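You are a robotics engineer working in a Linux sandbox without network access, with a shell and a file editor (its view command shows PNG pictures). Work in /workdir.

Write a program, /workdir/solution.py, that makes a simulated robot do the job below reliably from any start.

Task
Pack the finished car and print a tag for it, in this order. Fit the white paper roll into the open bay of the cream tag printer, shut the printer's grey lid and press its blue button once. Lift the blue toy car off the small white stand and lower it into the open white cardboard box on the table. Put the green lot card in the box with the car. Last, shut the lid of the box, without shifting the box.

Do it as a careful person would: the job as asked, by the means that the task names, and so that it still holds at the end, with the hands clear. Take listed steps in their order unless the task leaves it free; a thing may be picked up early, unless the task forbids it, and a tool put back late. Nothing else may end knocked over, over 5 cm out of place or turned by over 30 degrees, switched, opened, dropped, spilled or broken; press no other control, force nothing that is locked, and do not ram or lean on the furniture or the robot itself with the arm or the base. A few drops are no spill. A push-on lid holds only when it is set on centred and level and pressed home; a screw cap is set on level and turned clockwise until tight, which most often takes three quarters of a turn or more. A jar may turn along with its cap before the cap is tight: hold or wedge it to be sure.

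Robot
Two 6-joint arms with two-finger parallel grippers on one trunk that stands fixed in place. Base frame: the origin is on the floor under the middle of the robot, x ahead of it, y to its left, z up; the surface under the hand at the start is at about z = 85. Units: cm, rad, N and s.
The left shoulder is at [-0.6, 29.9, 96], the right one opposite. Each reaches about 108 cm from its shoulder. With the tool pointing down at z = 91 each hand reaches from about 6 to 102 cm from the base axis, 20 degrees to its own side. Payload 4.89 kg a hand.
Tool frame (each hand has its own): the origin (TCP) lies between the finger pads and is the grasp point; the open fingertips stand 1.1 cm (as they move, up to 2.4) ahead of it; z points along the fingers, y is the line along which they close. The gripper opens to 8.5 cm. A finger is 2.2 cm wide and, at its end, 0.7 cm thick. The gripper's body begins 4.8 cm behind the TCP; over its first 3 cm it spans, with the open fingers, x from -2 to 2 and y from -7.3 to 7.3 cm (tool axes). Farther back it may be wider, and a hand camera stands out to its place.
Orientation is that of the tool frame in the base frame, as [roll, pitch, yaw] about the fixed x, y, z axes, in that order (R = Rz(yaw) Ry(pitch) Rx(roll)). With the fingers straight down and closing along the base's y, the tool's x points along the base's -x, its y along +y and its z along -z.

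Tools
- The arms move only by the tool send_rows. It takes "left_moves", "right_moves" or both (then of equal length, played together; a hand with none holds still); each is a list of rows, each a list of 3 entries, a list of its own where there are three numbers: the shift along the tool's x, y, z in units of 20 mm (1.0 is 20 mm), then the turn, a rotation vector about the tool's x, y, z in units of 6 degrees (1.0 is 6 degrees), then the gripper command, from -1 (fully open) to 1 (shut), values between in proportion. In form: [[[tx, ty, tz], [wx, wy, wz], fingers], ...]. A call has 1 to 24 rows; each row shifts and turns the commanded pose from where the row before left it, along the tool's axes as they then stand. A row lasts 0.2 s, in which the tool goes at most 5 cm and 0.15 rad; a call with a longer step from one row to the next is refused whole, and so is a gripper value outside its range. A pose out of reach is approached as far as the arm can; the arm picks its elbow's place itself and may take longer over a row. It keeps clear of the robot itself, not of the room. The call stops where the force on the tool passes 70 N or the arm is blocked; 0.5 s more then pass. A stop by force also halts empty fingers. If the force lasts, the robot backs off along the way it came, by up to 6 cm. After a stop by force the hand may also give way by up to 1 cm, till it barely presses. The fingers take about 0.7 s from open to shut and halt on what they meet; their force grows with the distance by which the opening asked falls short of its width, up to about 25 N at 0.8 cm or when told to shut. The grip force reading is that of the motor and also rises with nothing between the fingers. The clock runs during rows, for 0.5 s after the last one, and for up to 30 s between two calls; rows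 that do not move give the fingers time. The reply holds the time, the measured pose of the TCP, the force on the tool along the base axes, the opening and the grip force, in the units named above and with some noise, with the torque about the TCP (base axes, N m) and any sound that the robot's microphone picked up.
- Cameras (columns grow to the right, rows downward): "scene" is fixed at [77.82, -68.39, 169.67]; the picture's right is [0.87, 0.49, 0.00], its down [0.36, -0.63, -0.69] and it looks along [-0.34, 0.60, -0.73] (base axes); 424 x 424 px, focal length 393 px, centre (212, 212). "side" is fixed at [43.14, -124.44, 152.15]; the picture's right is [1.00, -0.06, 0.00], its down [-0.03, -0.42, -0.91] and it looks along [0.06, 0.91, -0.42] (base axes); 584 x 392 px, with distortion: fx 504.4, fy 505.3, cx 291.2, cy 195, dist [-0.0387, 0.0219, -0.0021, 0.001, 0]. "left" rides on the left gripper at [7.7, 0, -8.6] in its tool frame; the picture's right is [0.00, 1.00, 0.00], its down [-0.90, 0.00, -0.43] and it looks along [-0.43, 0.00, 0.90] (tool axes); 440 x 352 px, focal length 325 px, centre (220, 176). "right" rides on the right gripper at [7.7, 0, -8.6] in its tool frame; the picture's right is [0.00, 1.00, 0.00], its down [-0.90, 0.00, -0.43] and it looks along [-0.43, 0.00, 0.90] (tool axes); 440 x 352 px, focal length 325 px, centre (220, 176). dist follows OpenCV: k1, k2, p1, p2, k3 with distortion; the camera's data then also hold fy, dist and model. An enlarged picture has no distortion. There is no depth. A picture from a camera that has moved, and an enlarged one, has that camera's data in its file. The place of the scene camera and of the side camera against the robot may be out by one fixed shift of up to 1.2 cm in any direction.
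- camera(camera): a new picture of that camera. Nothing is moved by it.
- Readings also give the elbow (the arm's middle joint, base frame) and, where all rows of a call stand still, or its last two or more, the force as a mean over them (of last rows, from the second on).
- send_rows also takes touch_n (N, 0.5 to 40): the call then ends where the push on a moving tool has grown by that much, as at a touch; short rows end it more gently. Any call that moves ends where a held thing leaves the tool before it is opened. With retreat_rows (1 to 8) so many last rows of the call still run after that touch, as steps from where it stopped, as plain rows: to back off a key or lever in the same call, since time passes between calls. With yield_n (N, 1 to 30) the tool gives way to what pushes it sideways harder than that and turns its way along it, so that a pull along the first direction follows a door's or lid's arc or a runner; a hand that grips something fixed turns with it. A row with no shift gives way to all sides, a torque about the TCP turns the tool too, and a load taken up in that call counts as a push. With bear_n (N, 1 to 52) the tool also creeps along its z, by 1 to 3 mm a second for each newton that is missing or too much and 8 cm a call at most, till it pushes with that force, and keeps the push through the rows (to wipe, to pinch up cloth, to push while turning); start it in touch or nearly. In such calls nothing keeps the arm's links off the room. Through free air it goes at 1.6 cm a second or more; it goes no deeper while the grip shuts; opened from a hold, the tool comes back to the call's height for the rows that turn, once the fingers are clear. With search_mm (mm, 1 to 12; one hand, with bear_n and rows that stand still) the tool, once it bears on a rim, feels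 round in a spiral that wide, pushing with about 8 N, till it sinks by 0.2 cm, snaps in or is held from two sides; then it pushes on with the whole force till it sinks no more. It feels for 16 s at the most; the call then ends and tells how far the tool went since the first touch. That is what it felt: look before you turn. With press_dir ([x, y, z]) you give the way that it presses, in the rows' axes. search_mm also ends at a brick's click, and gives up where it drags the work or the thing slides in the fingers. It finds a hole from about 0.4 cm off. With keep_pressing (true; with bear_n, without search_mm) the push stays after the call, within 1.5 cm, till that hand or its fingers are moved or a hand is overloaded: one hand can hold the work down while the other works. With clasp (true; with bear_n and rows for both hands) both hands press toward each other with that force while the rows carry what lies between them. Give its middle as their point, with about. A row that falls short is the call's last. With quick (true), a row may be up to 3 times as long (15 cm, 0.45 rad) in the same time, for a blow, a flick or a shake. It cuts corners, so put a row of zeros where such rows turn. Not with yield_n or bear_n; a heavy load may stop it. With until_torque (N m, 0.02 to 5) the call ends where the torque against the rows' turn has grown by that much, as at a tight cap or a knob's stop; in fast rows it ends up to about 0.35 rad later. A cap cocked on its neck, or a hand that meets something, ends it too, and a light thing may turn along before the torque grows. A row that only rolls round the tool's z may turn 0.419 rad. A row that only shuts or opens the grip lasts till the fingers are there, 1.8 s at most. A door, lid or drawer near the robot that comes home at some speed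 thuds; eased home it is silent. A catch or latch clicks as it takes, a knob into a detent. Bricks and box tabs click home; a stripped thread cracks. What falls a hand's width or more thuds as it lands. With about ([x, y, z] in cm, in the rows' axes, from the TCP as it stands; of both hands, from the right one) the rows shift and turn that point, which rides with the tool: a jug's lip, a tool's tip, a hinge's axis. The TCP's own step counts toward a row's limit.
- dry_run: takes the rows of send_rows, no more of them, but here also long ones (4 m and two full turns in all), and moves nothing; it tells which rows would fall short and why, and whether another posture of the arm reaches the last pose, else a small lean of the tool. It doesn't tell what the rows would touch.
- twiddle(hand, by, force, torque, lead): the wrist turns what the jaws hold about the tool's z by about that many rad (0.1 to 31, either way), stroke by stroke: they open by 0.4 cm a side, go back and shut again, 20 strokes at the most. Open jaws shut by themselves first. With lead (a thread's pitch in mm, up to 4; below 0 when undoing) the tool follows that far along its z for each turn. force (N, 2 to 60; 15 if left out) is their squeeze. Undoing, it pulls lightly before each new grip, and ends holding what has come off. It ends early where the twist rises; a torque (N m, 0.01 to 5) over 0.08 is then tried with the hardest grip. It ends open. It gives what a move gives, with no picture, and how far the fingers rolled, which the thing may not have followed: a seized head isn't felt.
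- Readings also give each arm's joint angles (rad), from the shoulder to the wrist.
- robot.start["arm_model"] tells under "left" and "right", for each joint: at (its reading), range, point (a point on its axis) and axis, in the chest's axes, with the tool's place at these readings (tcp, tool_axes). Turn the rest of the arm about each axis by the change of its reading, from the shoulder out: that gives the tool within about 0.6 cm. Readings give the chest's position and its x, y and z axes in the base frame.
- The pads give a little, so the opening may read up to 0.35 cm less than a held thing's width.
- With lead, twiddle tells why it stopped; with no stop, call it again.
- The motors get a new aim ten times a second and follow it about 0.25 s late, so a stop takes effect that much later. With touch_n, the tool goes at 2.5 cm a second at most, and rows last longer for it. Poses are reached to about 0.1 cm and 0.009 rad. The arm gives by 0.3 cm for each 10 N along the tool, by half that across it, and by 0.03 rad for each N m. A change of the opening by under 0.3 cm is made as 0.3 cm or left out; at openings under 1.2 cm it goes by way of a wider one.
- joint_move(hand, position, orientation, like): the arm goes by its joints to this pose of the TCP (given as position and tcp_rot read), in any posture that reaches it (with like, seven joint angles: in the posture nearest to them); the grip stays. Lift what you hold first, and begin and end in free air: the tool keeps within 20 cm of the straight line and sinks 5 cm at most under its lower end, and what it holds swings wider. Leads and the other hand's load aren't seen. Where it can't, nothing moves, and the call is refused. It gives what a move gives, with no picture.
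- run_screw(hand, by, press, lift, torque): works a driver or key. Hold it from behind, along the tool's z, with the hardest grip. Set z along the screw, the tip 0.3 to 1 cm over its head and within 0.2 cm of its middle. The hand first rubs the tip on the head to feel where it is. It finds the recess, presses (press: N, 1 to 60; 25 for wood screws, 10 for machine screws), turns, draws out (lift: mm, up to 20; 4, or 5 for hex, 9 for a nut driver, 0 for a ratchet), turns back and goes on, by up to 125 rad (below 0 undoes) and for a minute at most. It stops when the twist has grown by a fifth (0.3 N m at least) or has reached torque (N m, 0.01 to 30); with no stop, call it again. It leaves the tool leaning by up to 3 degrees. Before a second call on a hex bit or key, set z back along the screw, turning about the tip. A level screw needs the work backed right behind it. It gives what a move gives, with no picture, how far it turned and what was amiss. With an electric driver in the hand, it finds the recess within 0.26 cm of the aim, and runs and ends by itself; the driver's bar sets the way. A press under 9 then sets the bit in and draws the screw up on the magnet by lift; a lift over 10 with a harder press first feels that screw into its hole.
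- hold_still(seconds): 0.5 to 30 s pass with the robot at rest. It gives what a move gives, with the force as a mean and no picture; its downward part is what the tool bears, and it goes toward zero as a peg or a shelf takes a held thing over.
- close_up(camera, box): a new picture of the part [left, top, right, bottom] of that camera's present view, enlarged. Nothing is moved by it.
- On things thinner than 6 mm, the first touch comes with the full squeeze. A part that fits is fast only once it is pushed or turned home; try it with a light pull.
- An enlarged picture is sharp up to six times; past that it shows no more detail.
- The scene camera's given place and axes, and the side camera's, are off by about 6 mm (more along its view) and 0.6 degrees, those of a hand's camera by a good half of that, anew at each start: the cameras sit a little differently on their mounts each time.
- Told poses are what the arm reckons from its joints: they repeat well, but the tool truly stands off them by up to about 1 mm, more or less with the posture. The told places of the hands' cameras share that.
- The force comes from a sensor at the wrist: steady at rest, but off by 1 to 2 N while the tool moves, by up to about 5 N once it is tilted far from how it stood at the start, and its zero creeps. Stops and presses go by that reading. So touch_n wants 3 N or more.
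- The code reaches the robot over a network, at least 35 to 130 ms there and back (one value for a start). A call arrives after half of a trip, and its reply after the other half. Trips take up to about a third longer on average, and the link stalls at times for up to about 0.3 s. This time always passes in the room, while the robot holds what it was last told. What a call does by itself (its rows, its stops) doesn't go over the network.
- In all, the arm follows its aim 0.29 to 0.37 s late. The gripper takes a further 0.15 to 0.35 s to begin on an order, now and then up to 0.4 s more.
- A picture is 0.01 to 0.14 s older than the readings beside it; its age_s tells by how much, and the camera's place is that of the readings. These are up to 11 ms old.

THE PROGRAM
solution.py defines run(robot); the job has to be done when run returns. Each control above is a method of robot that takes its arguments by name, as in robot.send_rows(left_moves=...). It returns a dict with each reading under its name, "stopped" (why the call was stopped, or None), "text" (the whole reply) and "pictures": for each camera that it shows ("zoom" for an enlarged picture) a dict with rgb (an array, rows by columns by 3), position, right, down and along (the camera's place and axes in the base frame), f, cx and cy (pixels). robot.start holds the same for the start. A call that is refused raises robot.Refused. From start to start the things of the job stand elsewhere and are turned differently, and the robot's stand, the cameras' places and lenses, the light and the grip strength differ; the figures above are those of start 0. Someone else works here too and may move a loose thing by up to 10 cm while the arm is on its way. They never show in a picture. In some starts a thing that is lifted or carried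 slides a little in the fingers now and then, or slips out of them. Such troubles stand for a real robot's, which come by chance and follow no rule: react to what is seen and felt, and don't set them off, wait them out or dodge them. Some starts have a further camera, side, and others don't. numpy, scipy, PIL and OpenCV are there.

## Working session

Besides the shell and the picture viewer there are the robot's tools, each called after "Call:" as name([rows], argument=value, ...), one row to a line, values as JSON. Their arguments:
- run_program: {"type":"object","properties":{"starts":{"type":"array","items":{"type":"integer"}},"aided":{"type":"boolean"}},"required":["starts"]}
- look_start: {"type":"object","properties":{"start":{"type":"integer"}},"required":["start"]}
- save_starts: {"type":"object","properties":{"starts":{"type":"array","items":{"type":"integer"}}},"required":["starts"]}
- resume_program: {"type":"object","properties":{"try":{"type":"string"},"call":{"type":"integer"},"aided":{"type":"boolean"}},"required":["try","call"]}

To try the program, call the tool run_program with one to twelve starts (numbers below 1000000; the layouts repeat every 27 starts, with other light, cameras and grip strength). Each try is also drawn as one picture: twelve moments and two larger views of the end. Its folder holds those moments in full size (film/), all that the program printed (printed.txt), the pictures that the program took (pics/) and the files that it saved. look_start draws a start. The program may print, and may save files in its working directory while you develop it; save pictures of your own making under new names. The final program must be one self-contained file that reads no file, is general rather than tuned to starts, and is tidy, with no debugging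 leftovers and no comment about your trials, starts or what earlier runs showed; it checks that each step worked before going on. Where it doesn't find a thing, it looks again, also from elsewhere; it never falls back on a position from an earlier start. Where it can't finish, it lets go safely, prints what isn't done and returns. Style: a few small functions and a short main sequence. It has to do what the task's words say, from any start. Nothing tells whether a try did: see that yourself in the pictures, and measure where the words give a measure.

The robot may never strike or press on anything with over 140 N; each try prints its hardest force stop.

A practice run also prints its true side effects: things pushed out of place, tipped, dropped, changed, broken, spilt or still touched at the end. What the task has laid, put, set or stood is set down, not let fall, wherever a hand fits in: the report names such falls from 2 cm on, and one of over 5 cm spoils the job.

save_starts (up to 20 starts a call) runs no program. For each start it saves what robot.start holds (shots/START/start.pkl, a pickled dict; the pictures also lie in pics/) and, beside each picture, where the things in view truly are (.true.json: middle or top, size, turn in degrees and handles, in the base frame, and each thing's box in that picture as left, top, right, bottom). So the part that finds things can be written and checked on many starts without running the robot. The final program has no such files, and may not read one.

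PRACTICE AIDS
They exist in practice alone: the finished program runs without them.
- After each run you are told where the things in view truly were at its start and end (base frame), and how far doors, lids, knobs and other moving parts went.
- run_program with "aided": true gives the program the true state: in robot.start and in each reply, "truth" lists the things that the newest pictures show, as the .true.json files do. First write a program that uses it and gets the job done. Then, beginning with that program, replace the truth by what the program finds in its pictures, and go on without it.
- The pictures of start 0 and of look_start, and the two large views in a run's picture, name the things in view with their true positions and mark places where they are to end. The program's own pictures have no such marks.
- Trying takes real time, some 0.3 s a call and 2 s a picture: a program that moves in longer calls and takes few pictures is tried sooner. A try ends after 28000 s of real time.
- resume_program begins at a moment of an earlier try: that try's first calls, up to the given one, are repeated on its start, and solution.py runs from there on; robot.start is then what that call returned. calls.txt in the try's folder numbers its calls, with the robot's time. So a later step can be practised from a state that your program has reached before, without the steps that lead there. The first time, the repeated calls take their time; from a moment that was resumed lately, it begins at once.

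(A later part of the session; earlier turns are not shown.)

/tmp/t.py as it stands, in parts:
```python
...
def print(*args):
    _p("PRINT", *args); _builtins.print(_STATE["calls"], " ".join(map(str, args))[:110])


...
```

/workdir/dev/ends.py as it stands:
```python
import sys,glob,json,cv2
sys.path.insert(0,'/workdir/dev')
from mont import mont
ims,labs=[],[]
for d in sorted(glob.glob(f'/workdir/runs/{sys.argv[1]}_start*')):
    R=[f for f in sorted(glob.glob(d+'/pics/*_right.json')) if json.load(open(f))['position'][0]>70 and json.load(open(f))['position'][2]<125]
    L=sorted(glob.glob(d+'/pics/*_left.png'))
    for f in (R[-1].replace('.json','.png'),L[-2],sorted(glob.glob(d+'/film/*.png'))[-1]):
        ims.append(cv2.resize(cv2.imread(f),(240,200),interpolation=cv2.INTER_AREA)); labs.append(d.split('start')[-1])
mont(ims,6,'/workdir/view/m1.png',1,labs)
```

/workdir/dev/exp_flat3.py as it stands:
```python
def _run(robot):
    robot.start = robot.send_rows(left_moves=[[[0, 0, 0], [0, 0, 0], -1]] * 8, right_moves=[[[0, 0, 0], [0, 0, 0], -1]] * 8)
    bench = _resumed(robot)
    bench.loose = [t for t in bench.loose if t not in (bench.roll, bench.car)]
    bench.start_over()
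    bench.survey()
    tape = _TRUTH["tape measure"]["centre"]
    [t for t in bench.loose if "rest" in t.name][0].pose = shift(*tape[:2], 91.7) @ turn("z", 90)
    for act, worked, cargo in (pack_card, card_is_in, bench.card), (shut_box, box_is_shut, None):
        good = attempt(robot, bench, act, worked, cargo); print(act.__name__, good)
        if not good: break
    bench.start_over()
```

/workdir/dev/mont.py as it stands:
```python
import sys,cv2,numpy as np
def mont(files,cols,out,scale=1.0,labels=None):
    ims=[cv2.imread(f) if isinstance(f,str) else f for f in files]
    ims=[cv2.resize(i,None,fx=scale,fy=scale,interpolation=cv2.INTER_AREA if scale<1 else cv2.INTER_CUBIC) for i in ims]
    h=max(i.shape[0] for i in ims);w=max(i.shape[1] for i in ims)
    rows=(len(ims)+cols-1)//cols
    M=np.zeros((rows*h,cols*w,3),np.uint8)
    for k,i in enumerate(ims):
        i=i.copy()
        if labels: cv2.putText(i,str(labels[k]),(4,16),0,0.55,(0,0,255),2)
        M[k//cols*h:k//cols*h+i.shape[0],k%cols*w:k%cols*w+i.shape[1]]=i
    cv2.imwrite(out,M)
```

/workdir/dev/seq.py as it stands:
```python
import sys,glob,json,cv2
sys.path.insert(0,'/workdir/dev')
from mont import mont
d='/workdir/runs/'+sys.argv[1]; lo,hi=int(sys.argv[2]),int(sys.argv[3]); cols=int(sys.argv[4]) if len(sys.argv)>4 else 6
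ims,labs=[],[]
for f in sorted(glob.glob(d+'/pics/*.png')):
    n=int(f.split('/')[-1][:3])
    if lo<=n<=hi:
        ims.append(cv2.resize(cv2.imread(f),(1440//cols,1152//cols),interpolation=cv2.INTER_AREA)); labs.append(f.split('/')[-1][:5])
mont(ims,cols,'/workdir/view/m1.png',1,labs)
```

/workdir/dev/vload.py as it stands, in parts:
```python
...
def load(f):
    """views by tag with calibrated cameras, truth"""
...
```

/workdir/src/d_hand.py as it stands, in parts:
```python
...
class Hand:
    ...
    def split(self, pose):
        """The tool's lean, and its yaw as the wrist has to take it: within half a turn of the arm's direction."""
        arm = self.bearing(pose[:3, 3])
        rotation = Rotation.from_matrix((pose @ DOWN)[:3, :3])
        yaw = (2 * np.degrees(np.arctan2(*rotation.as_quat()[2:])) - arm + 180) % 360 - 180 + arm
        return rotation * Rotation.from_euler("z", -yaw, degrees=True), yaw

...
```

View /workdir/view/ends083.png

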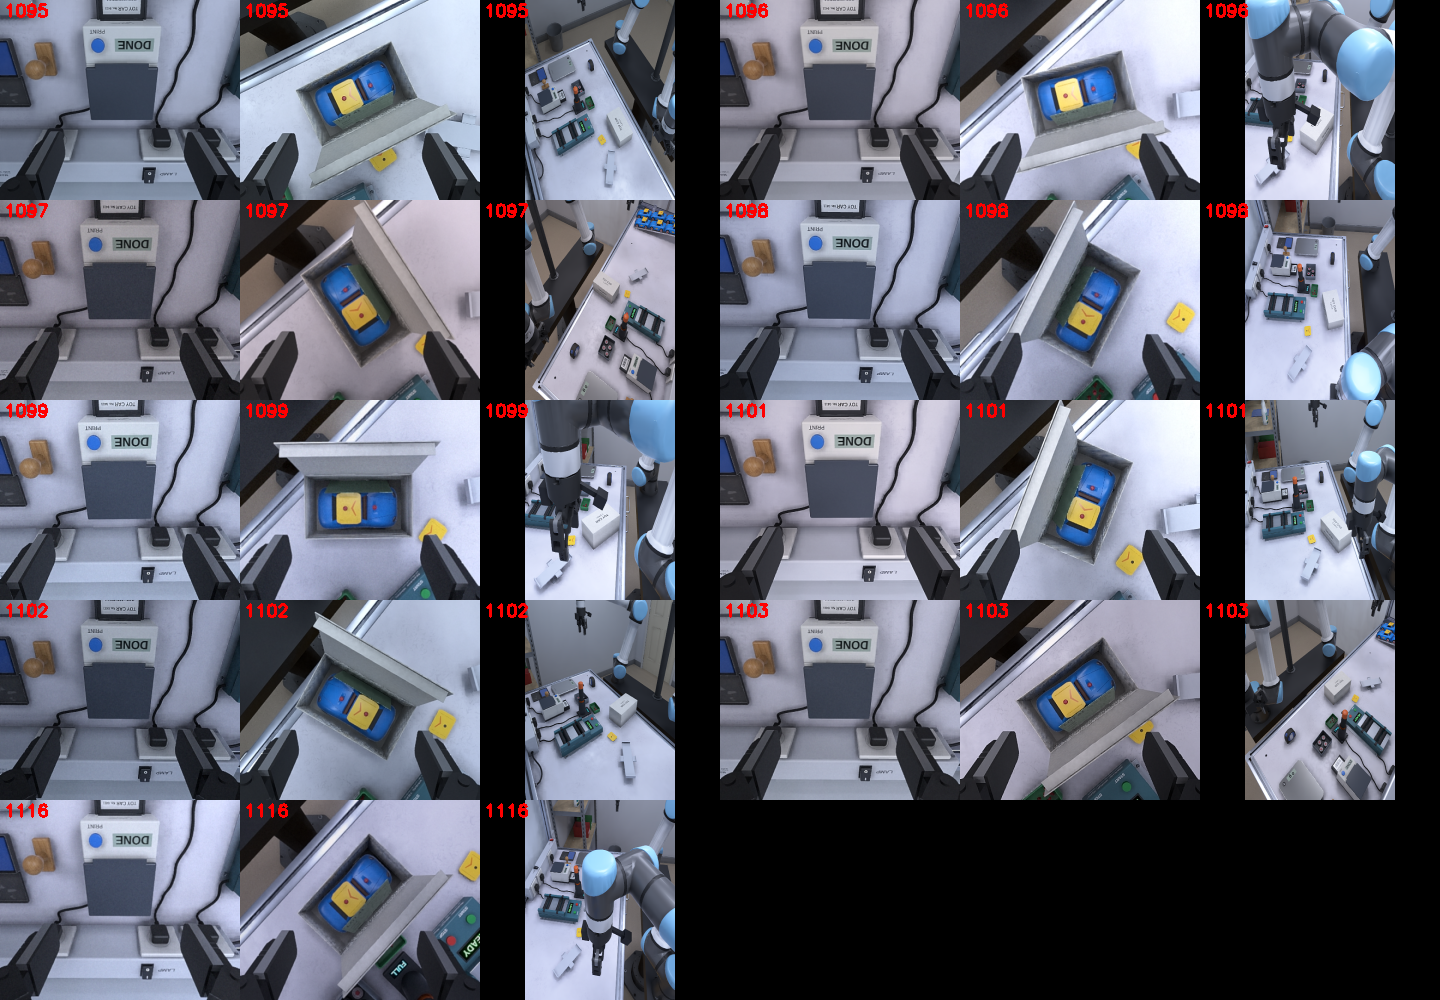

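Call:
run_program(starts=[1104,1105,1106,1107,1108,1109,1110,1111,1112])

```text
start 1104: the program ran to its end; ended at 364 s after 186 calls; force stops 0; side effects: none; picture: runs/084_start1104/film.png
truly, at the start (base frame, cm): tag roll middle [39.4, -13.5, 88.0], turned 17.0 degrees; printer roll bay top [84.4, -30.5, 86.4], turned -90.0 degrees; printer lid middle [89.1, -30.5, 98.4], turned to 80.0 degrees (shut 0.0, open 105.0); print button middle [77.5, -33.9, 93.5], slid to -0.0 (shut 0.0, open 0.3); toy car middle [58.7, 29.2, 91.5], turned -35.0 degrees; toy box middle [35.5, 2.8, 89.3], turned 71.0 degrees; lot card middle [39.0, -42.0, 91.7], turned -90.0 degrees; box lid middle [29.3, 5.0, 99.8], turned to 100.0 degrees (shut 0.0, open 150.0); cordless screwdriver middle [63.5, -16.5, 97.5], turned -90.0 degrees; spare wheel middle [55.7, -30.3, 86.0], turned -47.0 degrees; spare wheel middle [55.8, -26.5, 86.0], turned -82.0 degrees; parts tray middle [57.5, -29.5, 86.8], turned -88.0 degrees; tape measure middle [39.0, -42.0, 88.3], turned -90.0 degrees; spare wheel middle [59.3, -28.1, 86.0], turned -58.0 degrees; spare wheel middle [59.1, -32.2, 86.0], turned -71.0 degrees; spare screw middle [53.0, -15.6, 85.8], turned -130.0 degrees
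truly, at the end (base frame, cm): tag roll middle [84.7, -30.4, 89.3], turned 0.0 degrees; printer lid middle [85.1, -30.5, 93.9], turned to -0.0 degrees (shut 0.0, open 105.0); print button middle [77.5, -33.9, 93.5], slid to -0.0 (shut 0.0, open 0.3); toy car middle [36.1, 2.6, 88.9], turned 161.0 degrees; toy box middle [35.6, 2.7, 89.3], turned 71.0 degrees; lot card middle [32.0, 3.8, 88.9], turned 71.0 degrees; box lid middle [36.2, 2.5, 93.6], turned to -0.0 degrees (shut 0.0, open 150.0); tape measure middle [39.0, -42.0, 88.3], turned -90.0 degrees; bench scale tare button middle [54.9, -59.0, 86.9], slid to -0.0 (shut 0.0, open 0.2); bench scale middle [63.5, -53.5, 85.9], turned -90.0 degrees; spare wheel middle [55.7, -30.3, 86.0], turned -47.0 degrees; spare wheel middle [59.1, -32.2, 86.0], turned -71.0 degrees; car roof middle [43.2, 86.1, 93.3], turned -90.0 degrees; rear left wheel middle [47.2, 82.4, 89.4], turned to 0.1 degrees (shut 0.0, open 360.0)
truly, parts that move: printer lid turns from 0 (shut) to 105 (open) degrees: 80 at the start, -0 to 80 on the way, -0 at the end; print button slides from 0 (shut) to 3 (open) mm: -0 at the start, -0 to 2.3 on the way, -0 at the end; box lid turns from 0 (shut) to 150 (open) degrees: 100 at the start, -0 to 100.5 on the way, -0 at the end; rear right wheel turns from 0 (shut) to 360 (open) degrees: 0 at the start, -0.5 to 0.6 on the way, 0.6 at the end; front right wheel turns from 0 (shut) to 360 (open) degrees: 0 at the start, -1.7 to 0.3 on the way, 0.3 at the end; rear left wheel turns from 0 (shut) to 360 (open) degrees: 0 at the start, 0 to 0.2 on the way, 0.1 at the end; direction switch slides from -5 (shut) to 5 (open) mm: -5 at the start, -5 to -5 on the way, -5 at the end; bench scale tare button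 slides from 0 (shut) to 2 (open) mm: -0 at the start, -0 to -0 on the way, -0 at the end
All done.

start 1105: the program ran to its end; ended at 489 s after 241 calls; force stops 0; side effects: none; picture: runs/084_start1105/film.png
truly, at the start (base frame, cm): tag roll middle [42.5, -9.9, 88.0], turned -11.0 degrees; printer lid middle [89.1, -20.5, 98.4], turned to 80.0 degrees (shut 0.0, open 105.0); print button middle [77.5, -23.9, 93.5], slid to -0.0 (shut 0.0, open 0.3); toy car middle [58.7, 39.2, 91.5], turned -35.0 degrees; toy box middle [42.0, 28.8, 89.3], turned -80.0 degrees; lot card middle [39.0, -32.0, 91.7], turned -90.0 degrees; box lid middle [48.5, 30.0, 99.8], turned to 100.0 degrees (shut 0.0, open 150.0); direction switch middle [61.6, -6.5, 103.9], slid to -0.5 (shut -0.5, open 0.5); cordless screwdriver middle [63.5, -6.5, 97.5], turned -90.0 degrees; tape measure middle [39.0, -32.0, 88.3], turned -90.0 degrees; spare wheel middle [55.7, -20.3, 86.0], turned -47.0 degrees; spare wheel middle [55.8, -16.5, 86.0], turned -82.0 degrees; parts tray middle [57.5, -19.5, 86.8], turned -88.0 degrees; spare wheel middle [59.3, -18.1, 86.0], turned -58.0 degrees; bonnet screw middle [56.8, 36.5, 92.3], turned -35.0 degrees; spare wheel middle [59.1, -22.2, 86.0], turned -71.0 degrees
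truly, at the end (base frame, cm): tag roll middle [84.3, -20.6, 89.3], turned 0.0 degrees; printer lid middle [85.1, -20.5, 93.9], turned to -0.0 degrees (shut 0.0, open 105.0); print button middle [77.5, -23.9, 93.5], slid to -0.0 (shut 0.0, open 0.3); toy car middle [41.5, 28.9, 88.9], turned 11.0 degrees; toy box middle [41.9, 28.8, 89.3], turned -80.0 degrees; lot card middle [45.7, 29.5, 88.9], turned -80.0 degrees; box lid middle [41.3, 28.7, 93.6], turned to -0.0 degrees (shut 0.0, open 150.0); car roof middle [41.1, 30.6, 91.5], turned 11.0 degrees; bench scale tare button middle [54.9, -49.0, 86.9], slid to -0.0 (shut 0.0, open 0.2); rear left wheel middle [44.2, 34.6, 87.1], turned to 0.1 degrees (shut 0.0, open 360.0); tape measure middle [39.0, -32.0, 88.3], turned -90.0 degrees; bench scale middle [63.5, -43.5, 85.9], turned -90.0 degrees; front left wheel middle [46.0, 24.7, 87.1], turned to 1.0 degrees (shut 0.0, open 360.0)
truly, parts that move: printer lid turns from 0 (shut) to 105 (open) degrees: 80 at the start, -0 to 80 on the way, -0 at the end; print button slides from 0 (shut) to 3 (open) mm: -0 at the start, -0 to 2.5 on the way, -0 at the end; box lid turns from 0 (shut) to 150 (open) degrees: 100 at the start, -0 to 100.3 on the way, -0 at the end; direction switch slides from -5 (shut) to 5 (open) mm: -5 at the start, -5 to -5 on the way, -5 at the end; rear right wheel turns from 0 (shut) to 360 (open) degrees: 0 at the start, -20.9 to 0 on the way, -20.9 at the end; front right wheel turns from 0 (shut) to 360 (open) degrees: 0 at the start, -0.1 to 1 on the way, 1 at the end; rear left wheel turns from 0 (shut) to 360 (open) degrees: 0 at the start, -0.1 to 0.1 on the way, 0.1 at the end; front left wheel turns from 0 (shut) to 360 (open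) degrees: 0 at the start, -0.1 to 1 on the way, 1 at the end
Trouble: the roll slipped out of the fingers
Trouble: the right hand has no way to get there
Trouble: the right hand didn't get through: out of reach
All done.

start 1106: the program ran to its end; ended at 398 s after 189 calls; force stops 0; side effects: none; picture: runs/084_start1106/film.png
truly, at the start (base frame, cm): tag roll middle [35.3, -22.8, 88.0], turned -6.0 degrees; printer lid middle [89.1, -25.5, 98.4], turned to 80.0 degrees (shut 0.0, open 105.0); print button middle [77.5, -28.9, 93.5], slid to -0.0 (shut 0.0, open 0.3); toy car middle [58.7, 34.2, 91.5], turned -35.0 degrees; toy box middle [35.9, -3.3, 89.3], turned 111.0 degrees; lot card middle [39.0, -37.0, 91.7], turned -90.0 degrees; box lid middle [29.8, -5.7, 99.8], turned to 100.0 degrees (shut 0.0, open 150.0); direction switch middle [61.6, -11.5, 103.9], slid to -0.5 (shut -0.5, open 0.5); tape measure middle [39.0, -37.0, 88.3], turned -90.0 degrees; cordless screwdriver middle [63.5, -11.5, 97.5], turned -90.0 degrees; spare wheel middle [55.7, -25.3, 86.0], turned -47.0 degrees; start button middle [61.9, 6.5, 88.7], slid to -0.0 (shut 0.0, open 0.3); parts tray middle [57.5, -24.5, 86.8], turned -88.0 degrees; spare wheel middle [59.1, -27.2, 86.0], turned -71.0 degrees; spare wheel middle [55.8, -21.5, 86.0], turned -82.0 degrees; stop button middle [61.9, 0.5, 88.7], slid to -0.0 (shut 0.0, open 0.3)
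truly, at the end (base frame, cm): tag roll middle [84.8, -25.5, 89.3], turned 0.0 degrees; printer lid middle [85.1, -25.5, 93.9], turned to -0.0 degrees (shut 0.0, open 105.0); print button middle [77.5, -28.9, 93.5], slid to -0.0 (shut 0.0, open 0.3); toy car middle [36.3, -3.2, 88.9], turned -159.0 degrees; toy box middle [36.0, -3.3, 89.3], turned 111.0 degrees; lot card middle [32.3, -4.7, 89.0], turned 111.0 degrees; box lid middle [36.5, -3.1, 93.6], turned to -0.0 degrees (shut 0.0, open 150.0); tape measure middle [39.0, -37.0, 88.3], turned -90.0 degrees; bench scale tare button middle [54.9, -54.0, 86.9], slid to -0.0 (shut 0.0, open 0.2); bench scale middle [63.5, -48.5, 85.9], turned -90.0 degrees
truly, parts that move: printer lid turns from 0 (shut) to 105 (open) degrees: 80 at the start, -0 to 80 on the way, -0 at the end; print button slides from 0 (shut) to 3 (open) mm: -0 at the start, -0 to 2.4 on the way, -0 at the end; box lid turns from 0 (shut) to 150 (open) degrees: 100 at the start, -0 to 100.2 on the way, -0 at the end; direction switch slides from -5 (shut) to 5 (open) mm: -5 at the start, -5 to -5 on the way, -5 at the end; start button slides from 0 (shut) to 3 (open) mm: -0 at the start, -0 to -0 on the way, -0 at the end; stop button slides from 0 (shut) to 3 (open) mm: -0 at the start, -0 to -0 on the way, -0 at the end; rear right wheel turns from 0 (shut) to 360 (open) degrees: 0 at the start, -0.1 to 0.1 on the way, -0.1 at the end; front right wheel turns from 0 (shut) to 360 (open) degrees: 0 at the start, 0 to 5.8 on the way, 5.8 at the end
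All done.

start 1107: the program ran to its end; ended at 371 s after 187 calls; force stops 0; side effects: none; picture: runs/084_start1107/film.png
truly, at the start (base frame, cm): tag roll middle [44.0, -15.0, 88.0], turned -42.0 degrees; printer lid middle [89.1, -25.5, 98.4], turned to 80.0 degrees (shut 0.0, open 105.0); print button middle [77.5, -28.9, 93.5], slid to -0.0 (shut 0.0, open 0.3); toy car middle [58.7, 34.2, 91.5], turned -35.0 degrees; toy box middle [36.6, 1.7, 89.3], turned -82.0 degrees; lot card middle [38.9, -37.0, 91.7], turned -90.0 degrees; box lid middle [43.1, 2.7, 99.8], turned to 100.0 degrees (shut 0.0, open 150.0); tape measure middle [39.0, -37.0, 88.3], turned -90.0 degrees; cordless screwdriver middle [63.5, -11.5, 97.5], turned -90.0 degrees; spare wheel middle [55.7, -25.3, 86.0], turned -47.0 degrees; spare wheel middle [59.1, -27.2, 86.0], turned -71.0 degrees; bench scale tare button middle [54.9, -54.0, 86.9], slid to -0.0 (shut 0.0, open 0.2); parts tray middle [57.5, -24.5, 86.8], turned -88.0 degrees; bench scale middle [63.5, -48.5, 85.9], turned -90.0 degrees; spare wheel middle [55.8, -21.5, 86.0], turned -82.0 degrees; spare wheel middle [59.3, -23.1, 86.0], turned -58.0 degrees
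truly, at the end (base frame, cm): tag roll middle [84.5, -25.5, 89.3], turned 0.0 degrees; printer lid middle [85.1, -25.5, 93.9], turned to -0.0 degrees (shut 0.0, open 105.0); print button middle [77.5, -28.9, 93.5], slid to -0.0 (shut 0.0, open 0.3); toy car middle [36.0, 1.4, 88.9], turned -172.0 degrees; toy box middle [36.5, 1.6, 89.3], turned -82.0 degrees; lot card middle [40.3, 1.8, 88.9], turned 98.0 degrees; box lid middle [35.9, 1.6, 93.6], turned to -0.0 degrees (shut 0.0, open 150.0); tape measure middle [39.0, -37.0, 88.3], turned -90.0 degrees; bench scale tare button middle [54.9, -54.0, 86.9], slid to -0.0 (shut 0.0, open 0.2); bench scale middle [63.5, -48.5, 85.9], turned -90.0 degrees
truly, parts that move: printer lid turns from 0 (shut) to 105 (open) degrees: 80 at the start, -0 to 80 on the way, -0 at the end; print button slides from 0 (shut) to 3 (open) mm: -0 at the start, -0 to 2.4 on the way, -0 at the end; box lid turns from 0 (shut) to 150 (open) degrees: 100 at the start, -0 to 100.3 on the way, -0 at the end; bench scale tare button slides from 0 (shut) to 2 (open) mm: -0 at the start, -0 to -0 on the way, -0 at the end; front right wheel turns from 0 (shut) to 360 (open) degrees: 0 at the start, 0 to 0.2 on the way, 0.2 at the end; front left wheel turns from 0 (shut) to 360 (open) degrees: 0 at the start, -0.3 to 0.4 on the way, -0.3 at the end; rear left wheel turns from 0 (shut) to 360 (open) degrees: 0 at the start, -6.9 to 0 on the way, -6.9 at the end; rear right wheel turns from 0 (shut) to 360 (open) degrees: 0 at the start, 0 to 0 on the way, 0 at the end
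All done.

start 1108: the program ran to its end; ended at 417 s after 202 calls; force stops 0; side effects: none; picture: runs/084_start1108/film.png
truly, at the start (base frame, cm): tag roll middle [36.9, -9.1, 88.0], turned 146.0 degrees; printer lid middle [89.1, -25.5, 98.4], turned to 80.0 degrees (shut 0.0, open 105.0); print button middle [77.5, -28.9, 93.5], slid to -0.0 (shut 0.0, open 0.3); toy car middle [58.7, 34.2, 91.5], turned -35.0 degrees; toy box middle [37.0, 11.1, 89.3], turned -1.0 degrees; lot card middle [38.9, -37.0, 91.7], turned -90.0 degrees; box lid middle [37.1, 17.7, 99.8], turned to 100.0 degrees (shut 0.0, open 150.0); cordless screwdriver middle [63.5, -11.5, 97.5], turned -90.0 degrees; spare wheel middle [55.7, -25.3, 86.0], turned -47.0 degrees; spare wheel middle [55.8, -21.5, 86.0], turned -82.0 degrees; parts tray middle [57.5, -24.5, 86.8], turned -88.0 degrees; spare wheel middle [59.1, -27.2, 86.0], turned -71.0 degrees; spare wheel middle [59.3, -23.1, 86.0], turned -58.0 degrees; tape measure middle [39.0, -37.0, 88.3], turned -90.0 degrees; spare screw middle [53.0, -10.6, 85.8], turned -130.0 degrees; parts tray middle [53.2, -10.0, 86.2], turned -92.0 degrees
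truly, at the end (base frame, cm): tag roll middle [84.3, -25.6, 89.2], turned -179.0 degrees; printer lid middle [85.1, -25.5, 93.9], turned to -0.0 degrees (shut 0.0, open 105.0); print button middle [77.5, -28.9, 93.5], slid to -0.0 (shut 0.0, open 0.3); toy car middle [36.6, 10.5, 88.9], turned -92.0 degrees; toy box middle [37.0, 11.0, 89.3], turned -1.0 degrees; lot card middle [37.0, 14.8, 88.9], turned -2.0 degrees; box lid middle [37.0, 10.4, 93.6], turned to -0.0 degrees (shut 0.0, open 150.0); tape measure middle [39.0, -37.0, 88.3], turned -90.0 degrees; bench scale tare button middle [54.9, -54.0, 86.9], slid to -0.0 (shut 0.0, open 0.2); bench scale middle [63.5, -48.5, 85.9], turned -90.0 degrees
truly, parts that move: printer lid turns from 0 (shut) to 105 (open) degrees: 80 at the start, -0 to 80 on the way, -0 at the end; print button slides from 0 (shut) to 3 (open) mm: -0 at the start, -0 to 2.4 on the way, -0 at the end; box lid turns from 0 (shut) to 150 (open) degrees: 100 at the start, -0 to 100.5 on the way, -0 at the end; rear right wheel turns from 0 (shut) to 360 (open) degrees: 0 at the start, 0 to 0 on the way, 0 at the end; front right wheel turns from 0 (shut) to 360 (open) degrees: 0 at the start, -0.1 to 0 on the way, 0 at the end; rear left wheel turns from 0 (shut) to 360 (open) degrees: 0 at the start, -0.2 to 1.2 on the way, 1.2 at the end; front left wheel turns from 0 (shut) to 360 (open) degrees: 0 at the start, 0 to 5.2 on the way, 5.2 at the end; direction switch slides from -5 (shut) to 5 (open) mm: -5 at the start, -5 to -5 on the way, -5 at the end
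All done.

start 1109: the program ran to its end; ended at 375 s after 185 calls; force stops 0; side effects: none; picture: runs/084_start1109/film.png
truly, at the start (base frame, cm): tag roll middle [45.8, -23.6, 88.0], turned -66.0 degrees; printer roll bay top [89.4, -30.5, 86.4], turned -90.0 degrees; printer lid middle [94.1, -30.5, 98.4], turned to 80.0 degrees (shut 0.0, open 105.0); print button middle [82.5, -33.9, 93.5], slid to -0.0 (shut 0.0, open 0.3); toy car middle [63.7, 29.2, 91.5], turned -35.0 degrees; toy box middle [41.8, -1.9, 89.3], turned 177.0 degrees; lot card middle [44.0, -42.0, 91.7], turned -90.0 degrees; box lid middle [41.5, -8.5, 99.8], turned to 100.0 degrees (shut 0.0, open 150.0); tape measure middle [44.0, -42.0, 88.3], turned -90.0 degrees; cordless screwdriver middle [68.5, -16.5, 97.5], turned -90.0 degrees; spare wheel middle [60.7, -30.3, 86.0], turned -47.0 degrees; spare wheel middle [60.8, -26.5, 86.0], turned -82.0 degrees
truly, at the end (base frame, cm): tag roll middle [89.2, -30.7, 89.2], turned 1.0 degrees; printer lid middle [90.1, -30.5, 93.9], turned to -0.0 degrees (shut 0.0, open 105.0); print button middle [82.5, -33.9, 93.5], slid to -0.0 (shut 0.0, open 0.3); toy car middle [42.0, -1.6, 88.9], turned -92.0 degrees; toy box middle [41.8, -1.9, 89.3], turned 177.0 degrees; lot card middle [41.5, -5.8, 89.0], turned -3.0 degrees; box lid middle [41.8, -1.3, 93.6], turned to -0.0 degrees (shut 0.0, open 150.0); tape measure middle [44.0, -42.0, 88.3], turned -90.0 degrees; bench scale tare button middle [59.9, -59.0, 86.9], slid to -0.0 (shut 0.0, open 0.2); bench scale middle [68.5, -53.5, 85.9], turned -90.0 degrees; car roof middle [48.2, 86.1, 93.3], turned -90.0 degrees
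truly, parts that move: printer lid turns from 0 (shut) to 105 (open) degrees: 80 at the start, -0 to 80 on the way, -0 at the end; print button slides from 0 (shut) to 3 (open) mm: -0 at the start, -0 to 2.4 on the way, -0 at the end; box lid turns from 0 (shut) to 150 (open) degrees: 100 at the start, -0 to 100.1 on the way, -0 at the end; front right wheel turns from 0 (shut) to 360 (open) degrees: 0 at the start, 0 to 1.6 on the way, 1.6 at the end; front left wheel turns from 0 (shut) to 360 (open) degrees: 0 at the start, 0 to 0.1 on the way, 0.1 at the end; rear right wheel turns from 0 (shut) to 360 (open) degrees: 0 at the start, -1.5 to 0 on the way, -1.1 at the end; rear left wheel turns from 0 (shut) to 360 (open) degrees: 0 at the start, 0 to 0.1 on the way, 0.1 at the end; direction switch slides from -5 (shut) to 5 (open) mm: -5 at the start, -5 to -5 on the way, -5 at the end
All done.

start 1110: the program ran to its end; ended at 373 s after 187 calls; force stops 0; side effects: none; picture: runs/084_start1110/film.png
truly, at the start (base frame, cm): tag roll middle [47.9, -18.2, 88.0], turned 16.0 degrees; printer lid middle [89.1, -20.5, 98.4], turned to 80.0 degrees (shut 0.0, open 105.0); print button middle [77.5, -23.9, 93.5], slid to -0.0 (shut 0.0, open 0.3); toy car middle [58.7, 39.2, 91.5], turned -35.0 degrees; toy box middle [38.6, 8.6, 89.3], turned -14.0 degrees; lot card middle [38.9, -32.0, 91.7], turned -90.0 degrees; box lid middle [40.2, 15.0, 99.8], turned to 100.0 degrees (shut 0.0, open 150.0); direction switch middle [61.5, -6.5, 103.9], slid to -0.5 (shut -0.5, open 0.5); cordless screwdriver middle [63.5, -6.5, 97.5], turned -90.0 degrees; start button middle [61.9, 11.5, 88.7], slid to -0.0 (shut 0.0, open 0.3); stop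 button middle [61.9, 5.5, 88.7], slid to -0.0 (shut 0.0, open 0.3); car roof middle [56.0, 21.4, 85.3], turned -80.0 degrees; spare screw middle [52.0, -2.6, 85.8], turned 10.0 degrees; spare screw middle [53.9, -2.5, 85.8], turned -70.0 degrees; spare screw middle [53.0, -3.8, 85.9], turned -55.0 degrees; bonnet screw middle [56.8, 36.5, 92.3], turned -35.0 degrees
truly, at the end (base frame, cm): tag roll middle [84.6, -20.6, 89.3], turned 0.0 degrees; printer lid middle [85.1, -20.5, 93.9], turned to -0.0 degrees (shut 0.0, open 105.0); print button middle [77.5, -23.9, 93.5], slid to -0.0 (shut 0.0, open 0.3); toy car middle [38.4, 8.2, 88.9], turned -104.0 degrees; toy box middle [38.6, 8.5, 89.3], turned -14.0 degrees; lot card middle [39.5, 12.3, 88.9], turned -14.0 degrees; box lid middle [38.5, 7.9, 93.6], turned to -0.0 degrees (shut 0.0, open 150.0); bench scale tare button middle [54.9, -49.0, 86.9], slid to -0.0 (shut 0.0, open 0.2); tape measure middle [39.0, -32.0, 88.3], turned -90.0 degrees; bench scale middle [63.5, -43.5, 85.9], turned -90.0 degrees
truly, parts that move: printer lid turns from 0 (shut) to 105 (open) degrees: 80 at the start, -0 to 80 on the way, -0 at the end; print button slides from 0 (shut) to 3 (open) mm: -0 at the start, -0 to 2.4 on the way, -0 at the end; box lid turns from 0 (shut) to 150 (open) degrees: 100 at the start, -0 to 100.3 on the way, -0 at the end; direction switch slides from -5 (shut) to 5 (open) mm: -5 at the start, -5 to -5 on the way, -5 at the end; start button slides from 0 (shut) to 3 (open) mm: -0 at the start, -0 to -0 on the way, -0 at the end; stop button slides from 0 (shut) to 3 (open) mm: -0 at the start, -0 to -0 on the way, -0 at the end; front left wheel turns from 0 (shut) to 360 (open) degrees: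 0 at the start, -1.4 to 0 on the way, -1.4 at the end; front right wheel turns from 0 (shut) to 360 (open) degrees: 0 at the start, 0 to 0 on the way, 0 at the end
All done.

start 1111: the program ran to its end; ended at 388 s after 198 calls; force stops 0; side effects: none; picture: runs/084_start1111/film.png
truly, at the start (base frame, cm): tag roll middle [46.9, -21.1, 88.0], turned 140.0 degrees; printer lid middle [89.1, -25.5, 98.4], turned to 80.0 degrees (shut 0.0, open 105.0); print button middle [77.5, -28.9, 93.5], slid to -0.0 (shut 0.0, open 0.3); toy car middle [58.7, 34.2, 91.5], turned -35.0 degrees; toy box middle [48.0, 3.7, 89.3], turned 171.0 degrees; lot card middle [38.9, -37.0, 91.7], turned -90.0 degrees; box lid middle [46.9, -2.8, 99.8], turned to 100.0 degrees (shut 0.0, open 150.0); direction switch middle [61.5, -11.5, 103.9], slid to -0.5 (shut -0.5, open 0.5); bonnet screw middle [56.8, 31.5, 92.3], turned -35.0 degrees; bench scale middle [63.5, -48.5, 85.9], turned -90.0 degrees; cordless screwdriver middle [63.5, -11.5, 97.5], turned -90.0 degrees; front left wheel middle [58.9, 28.1, 89.7], turned to 0.0 degrees (shut 0.0, open 360.0); start button middle [61.9, 6.5, 88.7], slid to -0.0 (shut 0.0, open 0.3); car roof middle [56.0, 16.4, 85.3], turned -80.0 degrees; spare wheel middle [59.1, -27.2, 86.0], turned -71.0 degrees; front right wheel middle [52.9, 32.3, 89.7], turned to 0.0 degrees (shut 0.0, open 360.0)
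truly, at the end (base frame, cm): tag roll middle [84.5, -25.5, 89.2], turned 180.0 degrees; printer lid middle [85.1, -25.5, 93.9], turned to -0.0 degrees (shut 0.0, open 105.0); print button middle [77.5, -28.9, 93.5], slid to -0.0 (shut 0.0, open 0.3); toy car middle [48.0, 4.1, 88.9], turned -99.0 degrees; toy box middle [48.0, 3.7, 89.3], turned 171.0 degrees; lot card middle [47.1, -0.1, 89.0], turned -9.0 degrees; box lid middle [48.1, 4.3, 93.6], turned to -0.0 degrees (shut 0.0, open 150.0); tape measure middle [39.0, -37.0, 88.3], turned -90.0 degrees; bench scale tare button middle [54.9, -54.0, 86.9], slid to -0.0 (shut 0.0, open 0.2); bench scale middle [63.5, -48.5, 85.9], turned -90.0 degrees
truly, parts that move: printer lid turns from 0 (shut) to 105 (open) degrees: 80 at the start, -0 to 80 on the way, -0 at the end; print button slides from 0 (shut) to 3 (open) mm: -0 at the start, -0 to 2.4 on the way, -0 at the end; box lid turns from 0 (shut) to 150 (open) degrees: 100 at the start, -0 to 100.1 on the way, -0 at the end; direction switch slides from -5 (shut) to 5 (open) mm: -5 at the start, -5 to -5 on the way, -5 at the end; front left wheel turns from 0 (shut) to 360 (open) degrees: 0 at the start, 0 to 0.3 on the way, 0.3 at the end; start button slides from 0 (shut) to 3 (open) mm: -0 at the start, -0 to -0 on the way, -0 at the end; front right wheel turns from 0 (shut) to 360 (open) degrees: 0 at the start, 0 to 16.6 on the way, 16.6 at the end; bench scale tare button slides from 0 (shut) to 2 (open) mm: -0 at the start, -0 to -0 on the way, -0 at the end
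All done.

start 1112: the program ran to its end; ended at 376 s after 189 calls; force stops 0; side effects: none; picture: runs/084_start1112/film.png
truly, at the start (base frame, cm): tag roll middle [49.1, -25.5, 88.0], turned -140.0 degrees; printer lid middle [94.1, -25.5, 98.4], turned to 80.0 degrees (shut 0.0, open 105.0); print button middle [82.5, -28.9, 93.5], slid to -0.0 (shut 0.0, open 0.3); toy car middle [63.7, 34.2, 91.5], turned -35.0 degrees; toy box middle [46.9, -5.5, 89.3], turned -87.0 degrees; lot card middle [43.9, -37.0, 91.7], turned -90.0 degrees; box lid middle [53.5, -5.2, 99.8], turned to 100.0 degrees (shut 0.0, open 150.0); direction switch middle [66.5, -11.5, 103.9], slid to -0.5 (shut -0.5, open 0.5); cordless screwdriver middle [68.5, -11.5, 97.5], turned -90.0 degrees; tape measure middle [44.0, -37.0, 88.3], turned -90.0 degrees; spare wheel middle [60.7, -25.3, 86.0], turned -47.0 degrees; spare wheel middle [60.8, -21.5, 86.0], turned -82.0 degrees; parts tray middle [62.5, -24.5, 86.8], turned -88.0 degrees; spare wheel middle [64.1, -27.2, 86.0], turned -71.0 degrees; spare wheel middle [64.3, -23.1, 86.0], turned -58.0 degrees; parts tray middle [58.2, -10.0, 86.2], turned -92.0 degrees
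truly, at the end (base frame, cm): tag roll middle [89.8, -25.6, 89.3], turned 0.0 degrees; printer lid middle [90.1, -25.5, 93.9], turned to -0.0 degrees (shut 0.0, open 105.0); print button middle [82.5, -28.9, 93.5], slid to -0.0 (shut 0.0, open 0.3); toy car middle [46.3, -5.3, 88.9], turned -178.0 degrees; toy box middle [46.7, -5.5, 89.3], turned -88.0 degrees; lot card middle [50.5, -5.5, 88.9], turned 92.0 degrees; box lid middle [46.2, -5.6, 93.6], turned to -0.0 degrees (shut 0.0, open 150.0); tape measure middle [44.0, -37.0, 88.3], turned -90.0 degrees; bench scale tare button middle [59.9, -54.0, 86.9], slid to -0.0 (shut 0.0, open 0.2); bench scale middle [68.5, -48.5, 85.9], turned -90.0 degrees
truly, parts that move: printer lid turns from 0 (shut) to 105 (open) degrees: 80 at the start, -0 to 80 on the way, -0 at the end; print button slides from 0 (shut) to 3 (open) mm: -0 at the start, -0 to 2.5 on the way, -0 at the end; box lid turns from 0 (shut) to 150 (open) degrees: 100 at the start, -0 to 100.7 on the way, -0 at the end; direction switch slides from -5 (shut) to 5 (open) mm: -5 at the start, -5 to -5 on the way, -5 at the end; front right wheel turns from 0 (shut) to 360 (open) degrees: 0 at the start, 0 to 0.3 on the way, 0.3 at the end; rear right wheel turns from 0 (shut) to 360 (open) degrees: 0 at the start, 0 to 0.4 on the way, 0.4 at the end; bench scale tare button slides from 0 (shut) to 2 (open) mm: -0 at the start, -0 to -0 on the way, -0 at the end; lamp switch turns from -12 (shut) to 12 (open) degrees: -12 at the start, -12 to -12 on the way, -12 at the end
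All done.
```

```bash
cd /workdir && sed -n 33,112p runs/084_start1105/calls.txt | sed 's/ s / /;s/send_rows/m/;s/dry_run/D/;s/camera/C/' | tr '\n' ';'; echo; python3 - <<'E'
import json,glob,numpy as np
for f in sorted(glob.glob('/workdir/runs/084_start1105/pics/*.json'))[13:36]:
    d=json.load(open(f)); print(f.split('/')[-1][:-5],np.round(d['position'],0),np.round(d['along'],1),end=' | ')
E
python3 dev/seq.py 084_start1105 39 135 6
```

```text
33 52.8 m;34 52.9 C;35 56.9 m;36 59.3 m;37 60.8 m;38 63.9 m;39 65.1 D;40 70.7 m;41 72.2 m;42 75.5 m;43 75.6 C;44 75.8 C;45 77.8 m;46 81.1 m;47 83.7 m;48 85.1 m;49 86.6 m;50 92.2 m;51 94.1 m;52 95.3 m;53 99.5 m;54 101.8 m;55 105.0 m;56 106.7 m;57 108.7 m;58 114.2 m;59 115.8 m;60 117.3 m;61 118.3 m;62 119.8 m;63 120.8 m;64 125.5 m;65 125.6 C;66 127.7 m;67 129.9 m;68 134.6 m;69 139.6 m;70 141.9 m;71 143.3 m;72 145.2 m;73 148.0 m;74 148.1 C;75 150.2 m;76 152.8 m;77 155.2 m;78 156.6 m;79 158.3 m;80 160.7 m;81 160.8 C;82 165.7 m;83 165.8 D;84 171.4 m;85 173.1 m;86 173.2 C;87 173.4 D;88 178.9 m;89 184.3 m;90 184.4 C;91 184.6 D;92 190.1 m;93 195.1 m;94 195.3 C;95 197.6 m;96 197.6 C;97 201.3 m;98 203.6 m;99 205.0 m;100 208.5 m;101 208.7 D;102 212.8 m;103 212.9 D;104 218.5 m;105 218.6 C;106 218.7 C;107 218.9 C;108 219.2 D;109 220.3 m;110 220.4 C;111 223.6 m;112 223.7 C;
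032_right [ 71. -21. 119.] [ 0.5 -0.  -0.9] | 039_left [ 37. -15. 119.] [ 0.3  0.3 -0.9] | 041_left [ 37. -15. 104.] [ 0.3  0.3 -0.9] | 053_left [ 48. -26. 111.] [-0.  -0.3 -0.9] | 054_right [ 40. -43. 113.] [ 0.4  0.6 -0.6] | 083_right [ 71. -20. 119.] [ 0.5 -0.  -0.9] | 095_right [ 71. -21. 119.] [ 0.5  0.  -0.9] | 104_right [ 71. -20. 119.] [ 0.5 -0.  -0.9] | 110_left [ 43.  29. 126.] [ 0. -0. -1.] | 115_left [ 43.  29. 126.] [-0.  0. -1.] | 120_left [ 64.  47. 123.] [-0.2 -0.4 -0.9] | 122_left [ 63.  46. 107.] [-0.2 -0.4 -0.9] | 132_right [ 27.  -0. 126.] [ 0.4  0.7 -0.6] | 133_left [ 36.  37. 123.] [ 0.2 -0.4 -0.9] | 134_right [ 27.  -0. 126.] [ 0.4  0.7 -0.6] | 138_right [ 27.  -0. 126.] [ 0.4  0.7 -0.6] | 140_right [ 27.  -0. 126.] [ 0.4  0.7 -0.6] | 152_left [ 43.  29. 126.] [ 0. -0. -1.] | 158_left [ 43.  29. 126.] [ 0.  0. -1.] | 162_left [ 43.  29. 126.] [-0. -0. -1.] | 168_right [ 31. -46. 120.] [ 0.2  0.4 -0.9] | 171_right [ 37. -32. 125.] [ 0.1  0.  -1. ] | 176_right [ 57. -24.  98.] [-0.9 -0.5 -0.2] | 
```

View /workdir/view/m1.png

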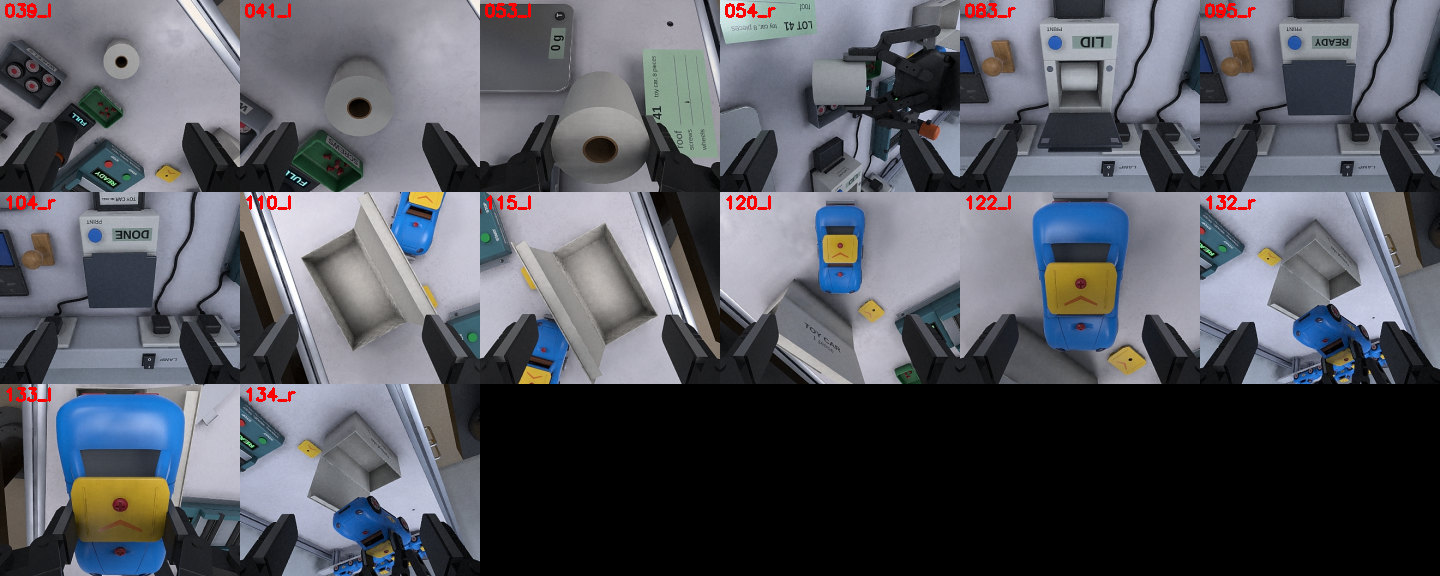

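```bash
cd /workdir && md5sum solution.py old/final083.py && wc -l solution.py && cat runs/084_start1105/printed.txt && python3 dev/ends.py 084 && ls view | head -30
```

```text
0a7a2bc4fafb777d404e4e15dbfe7527  solution.py
0a7a2bc4fafb777d404e4e15dbfe7527  old/final083.py
1038 solution.py
Trouble: the roll slipped out of the fingers
Trouble: the right hand has no way to get there
Trouble: the right hand didn't get through: out of reach
All done.
a.png
b.png
ends047.png
ends050.png
ends051.png
ends083.png
m1.png
m2.png
```

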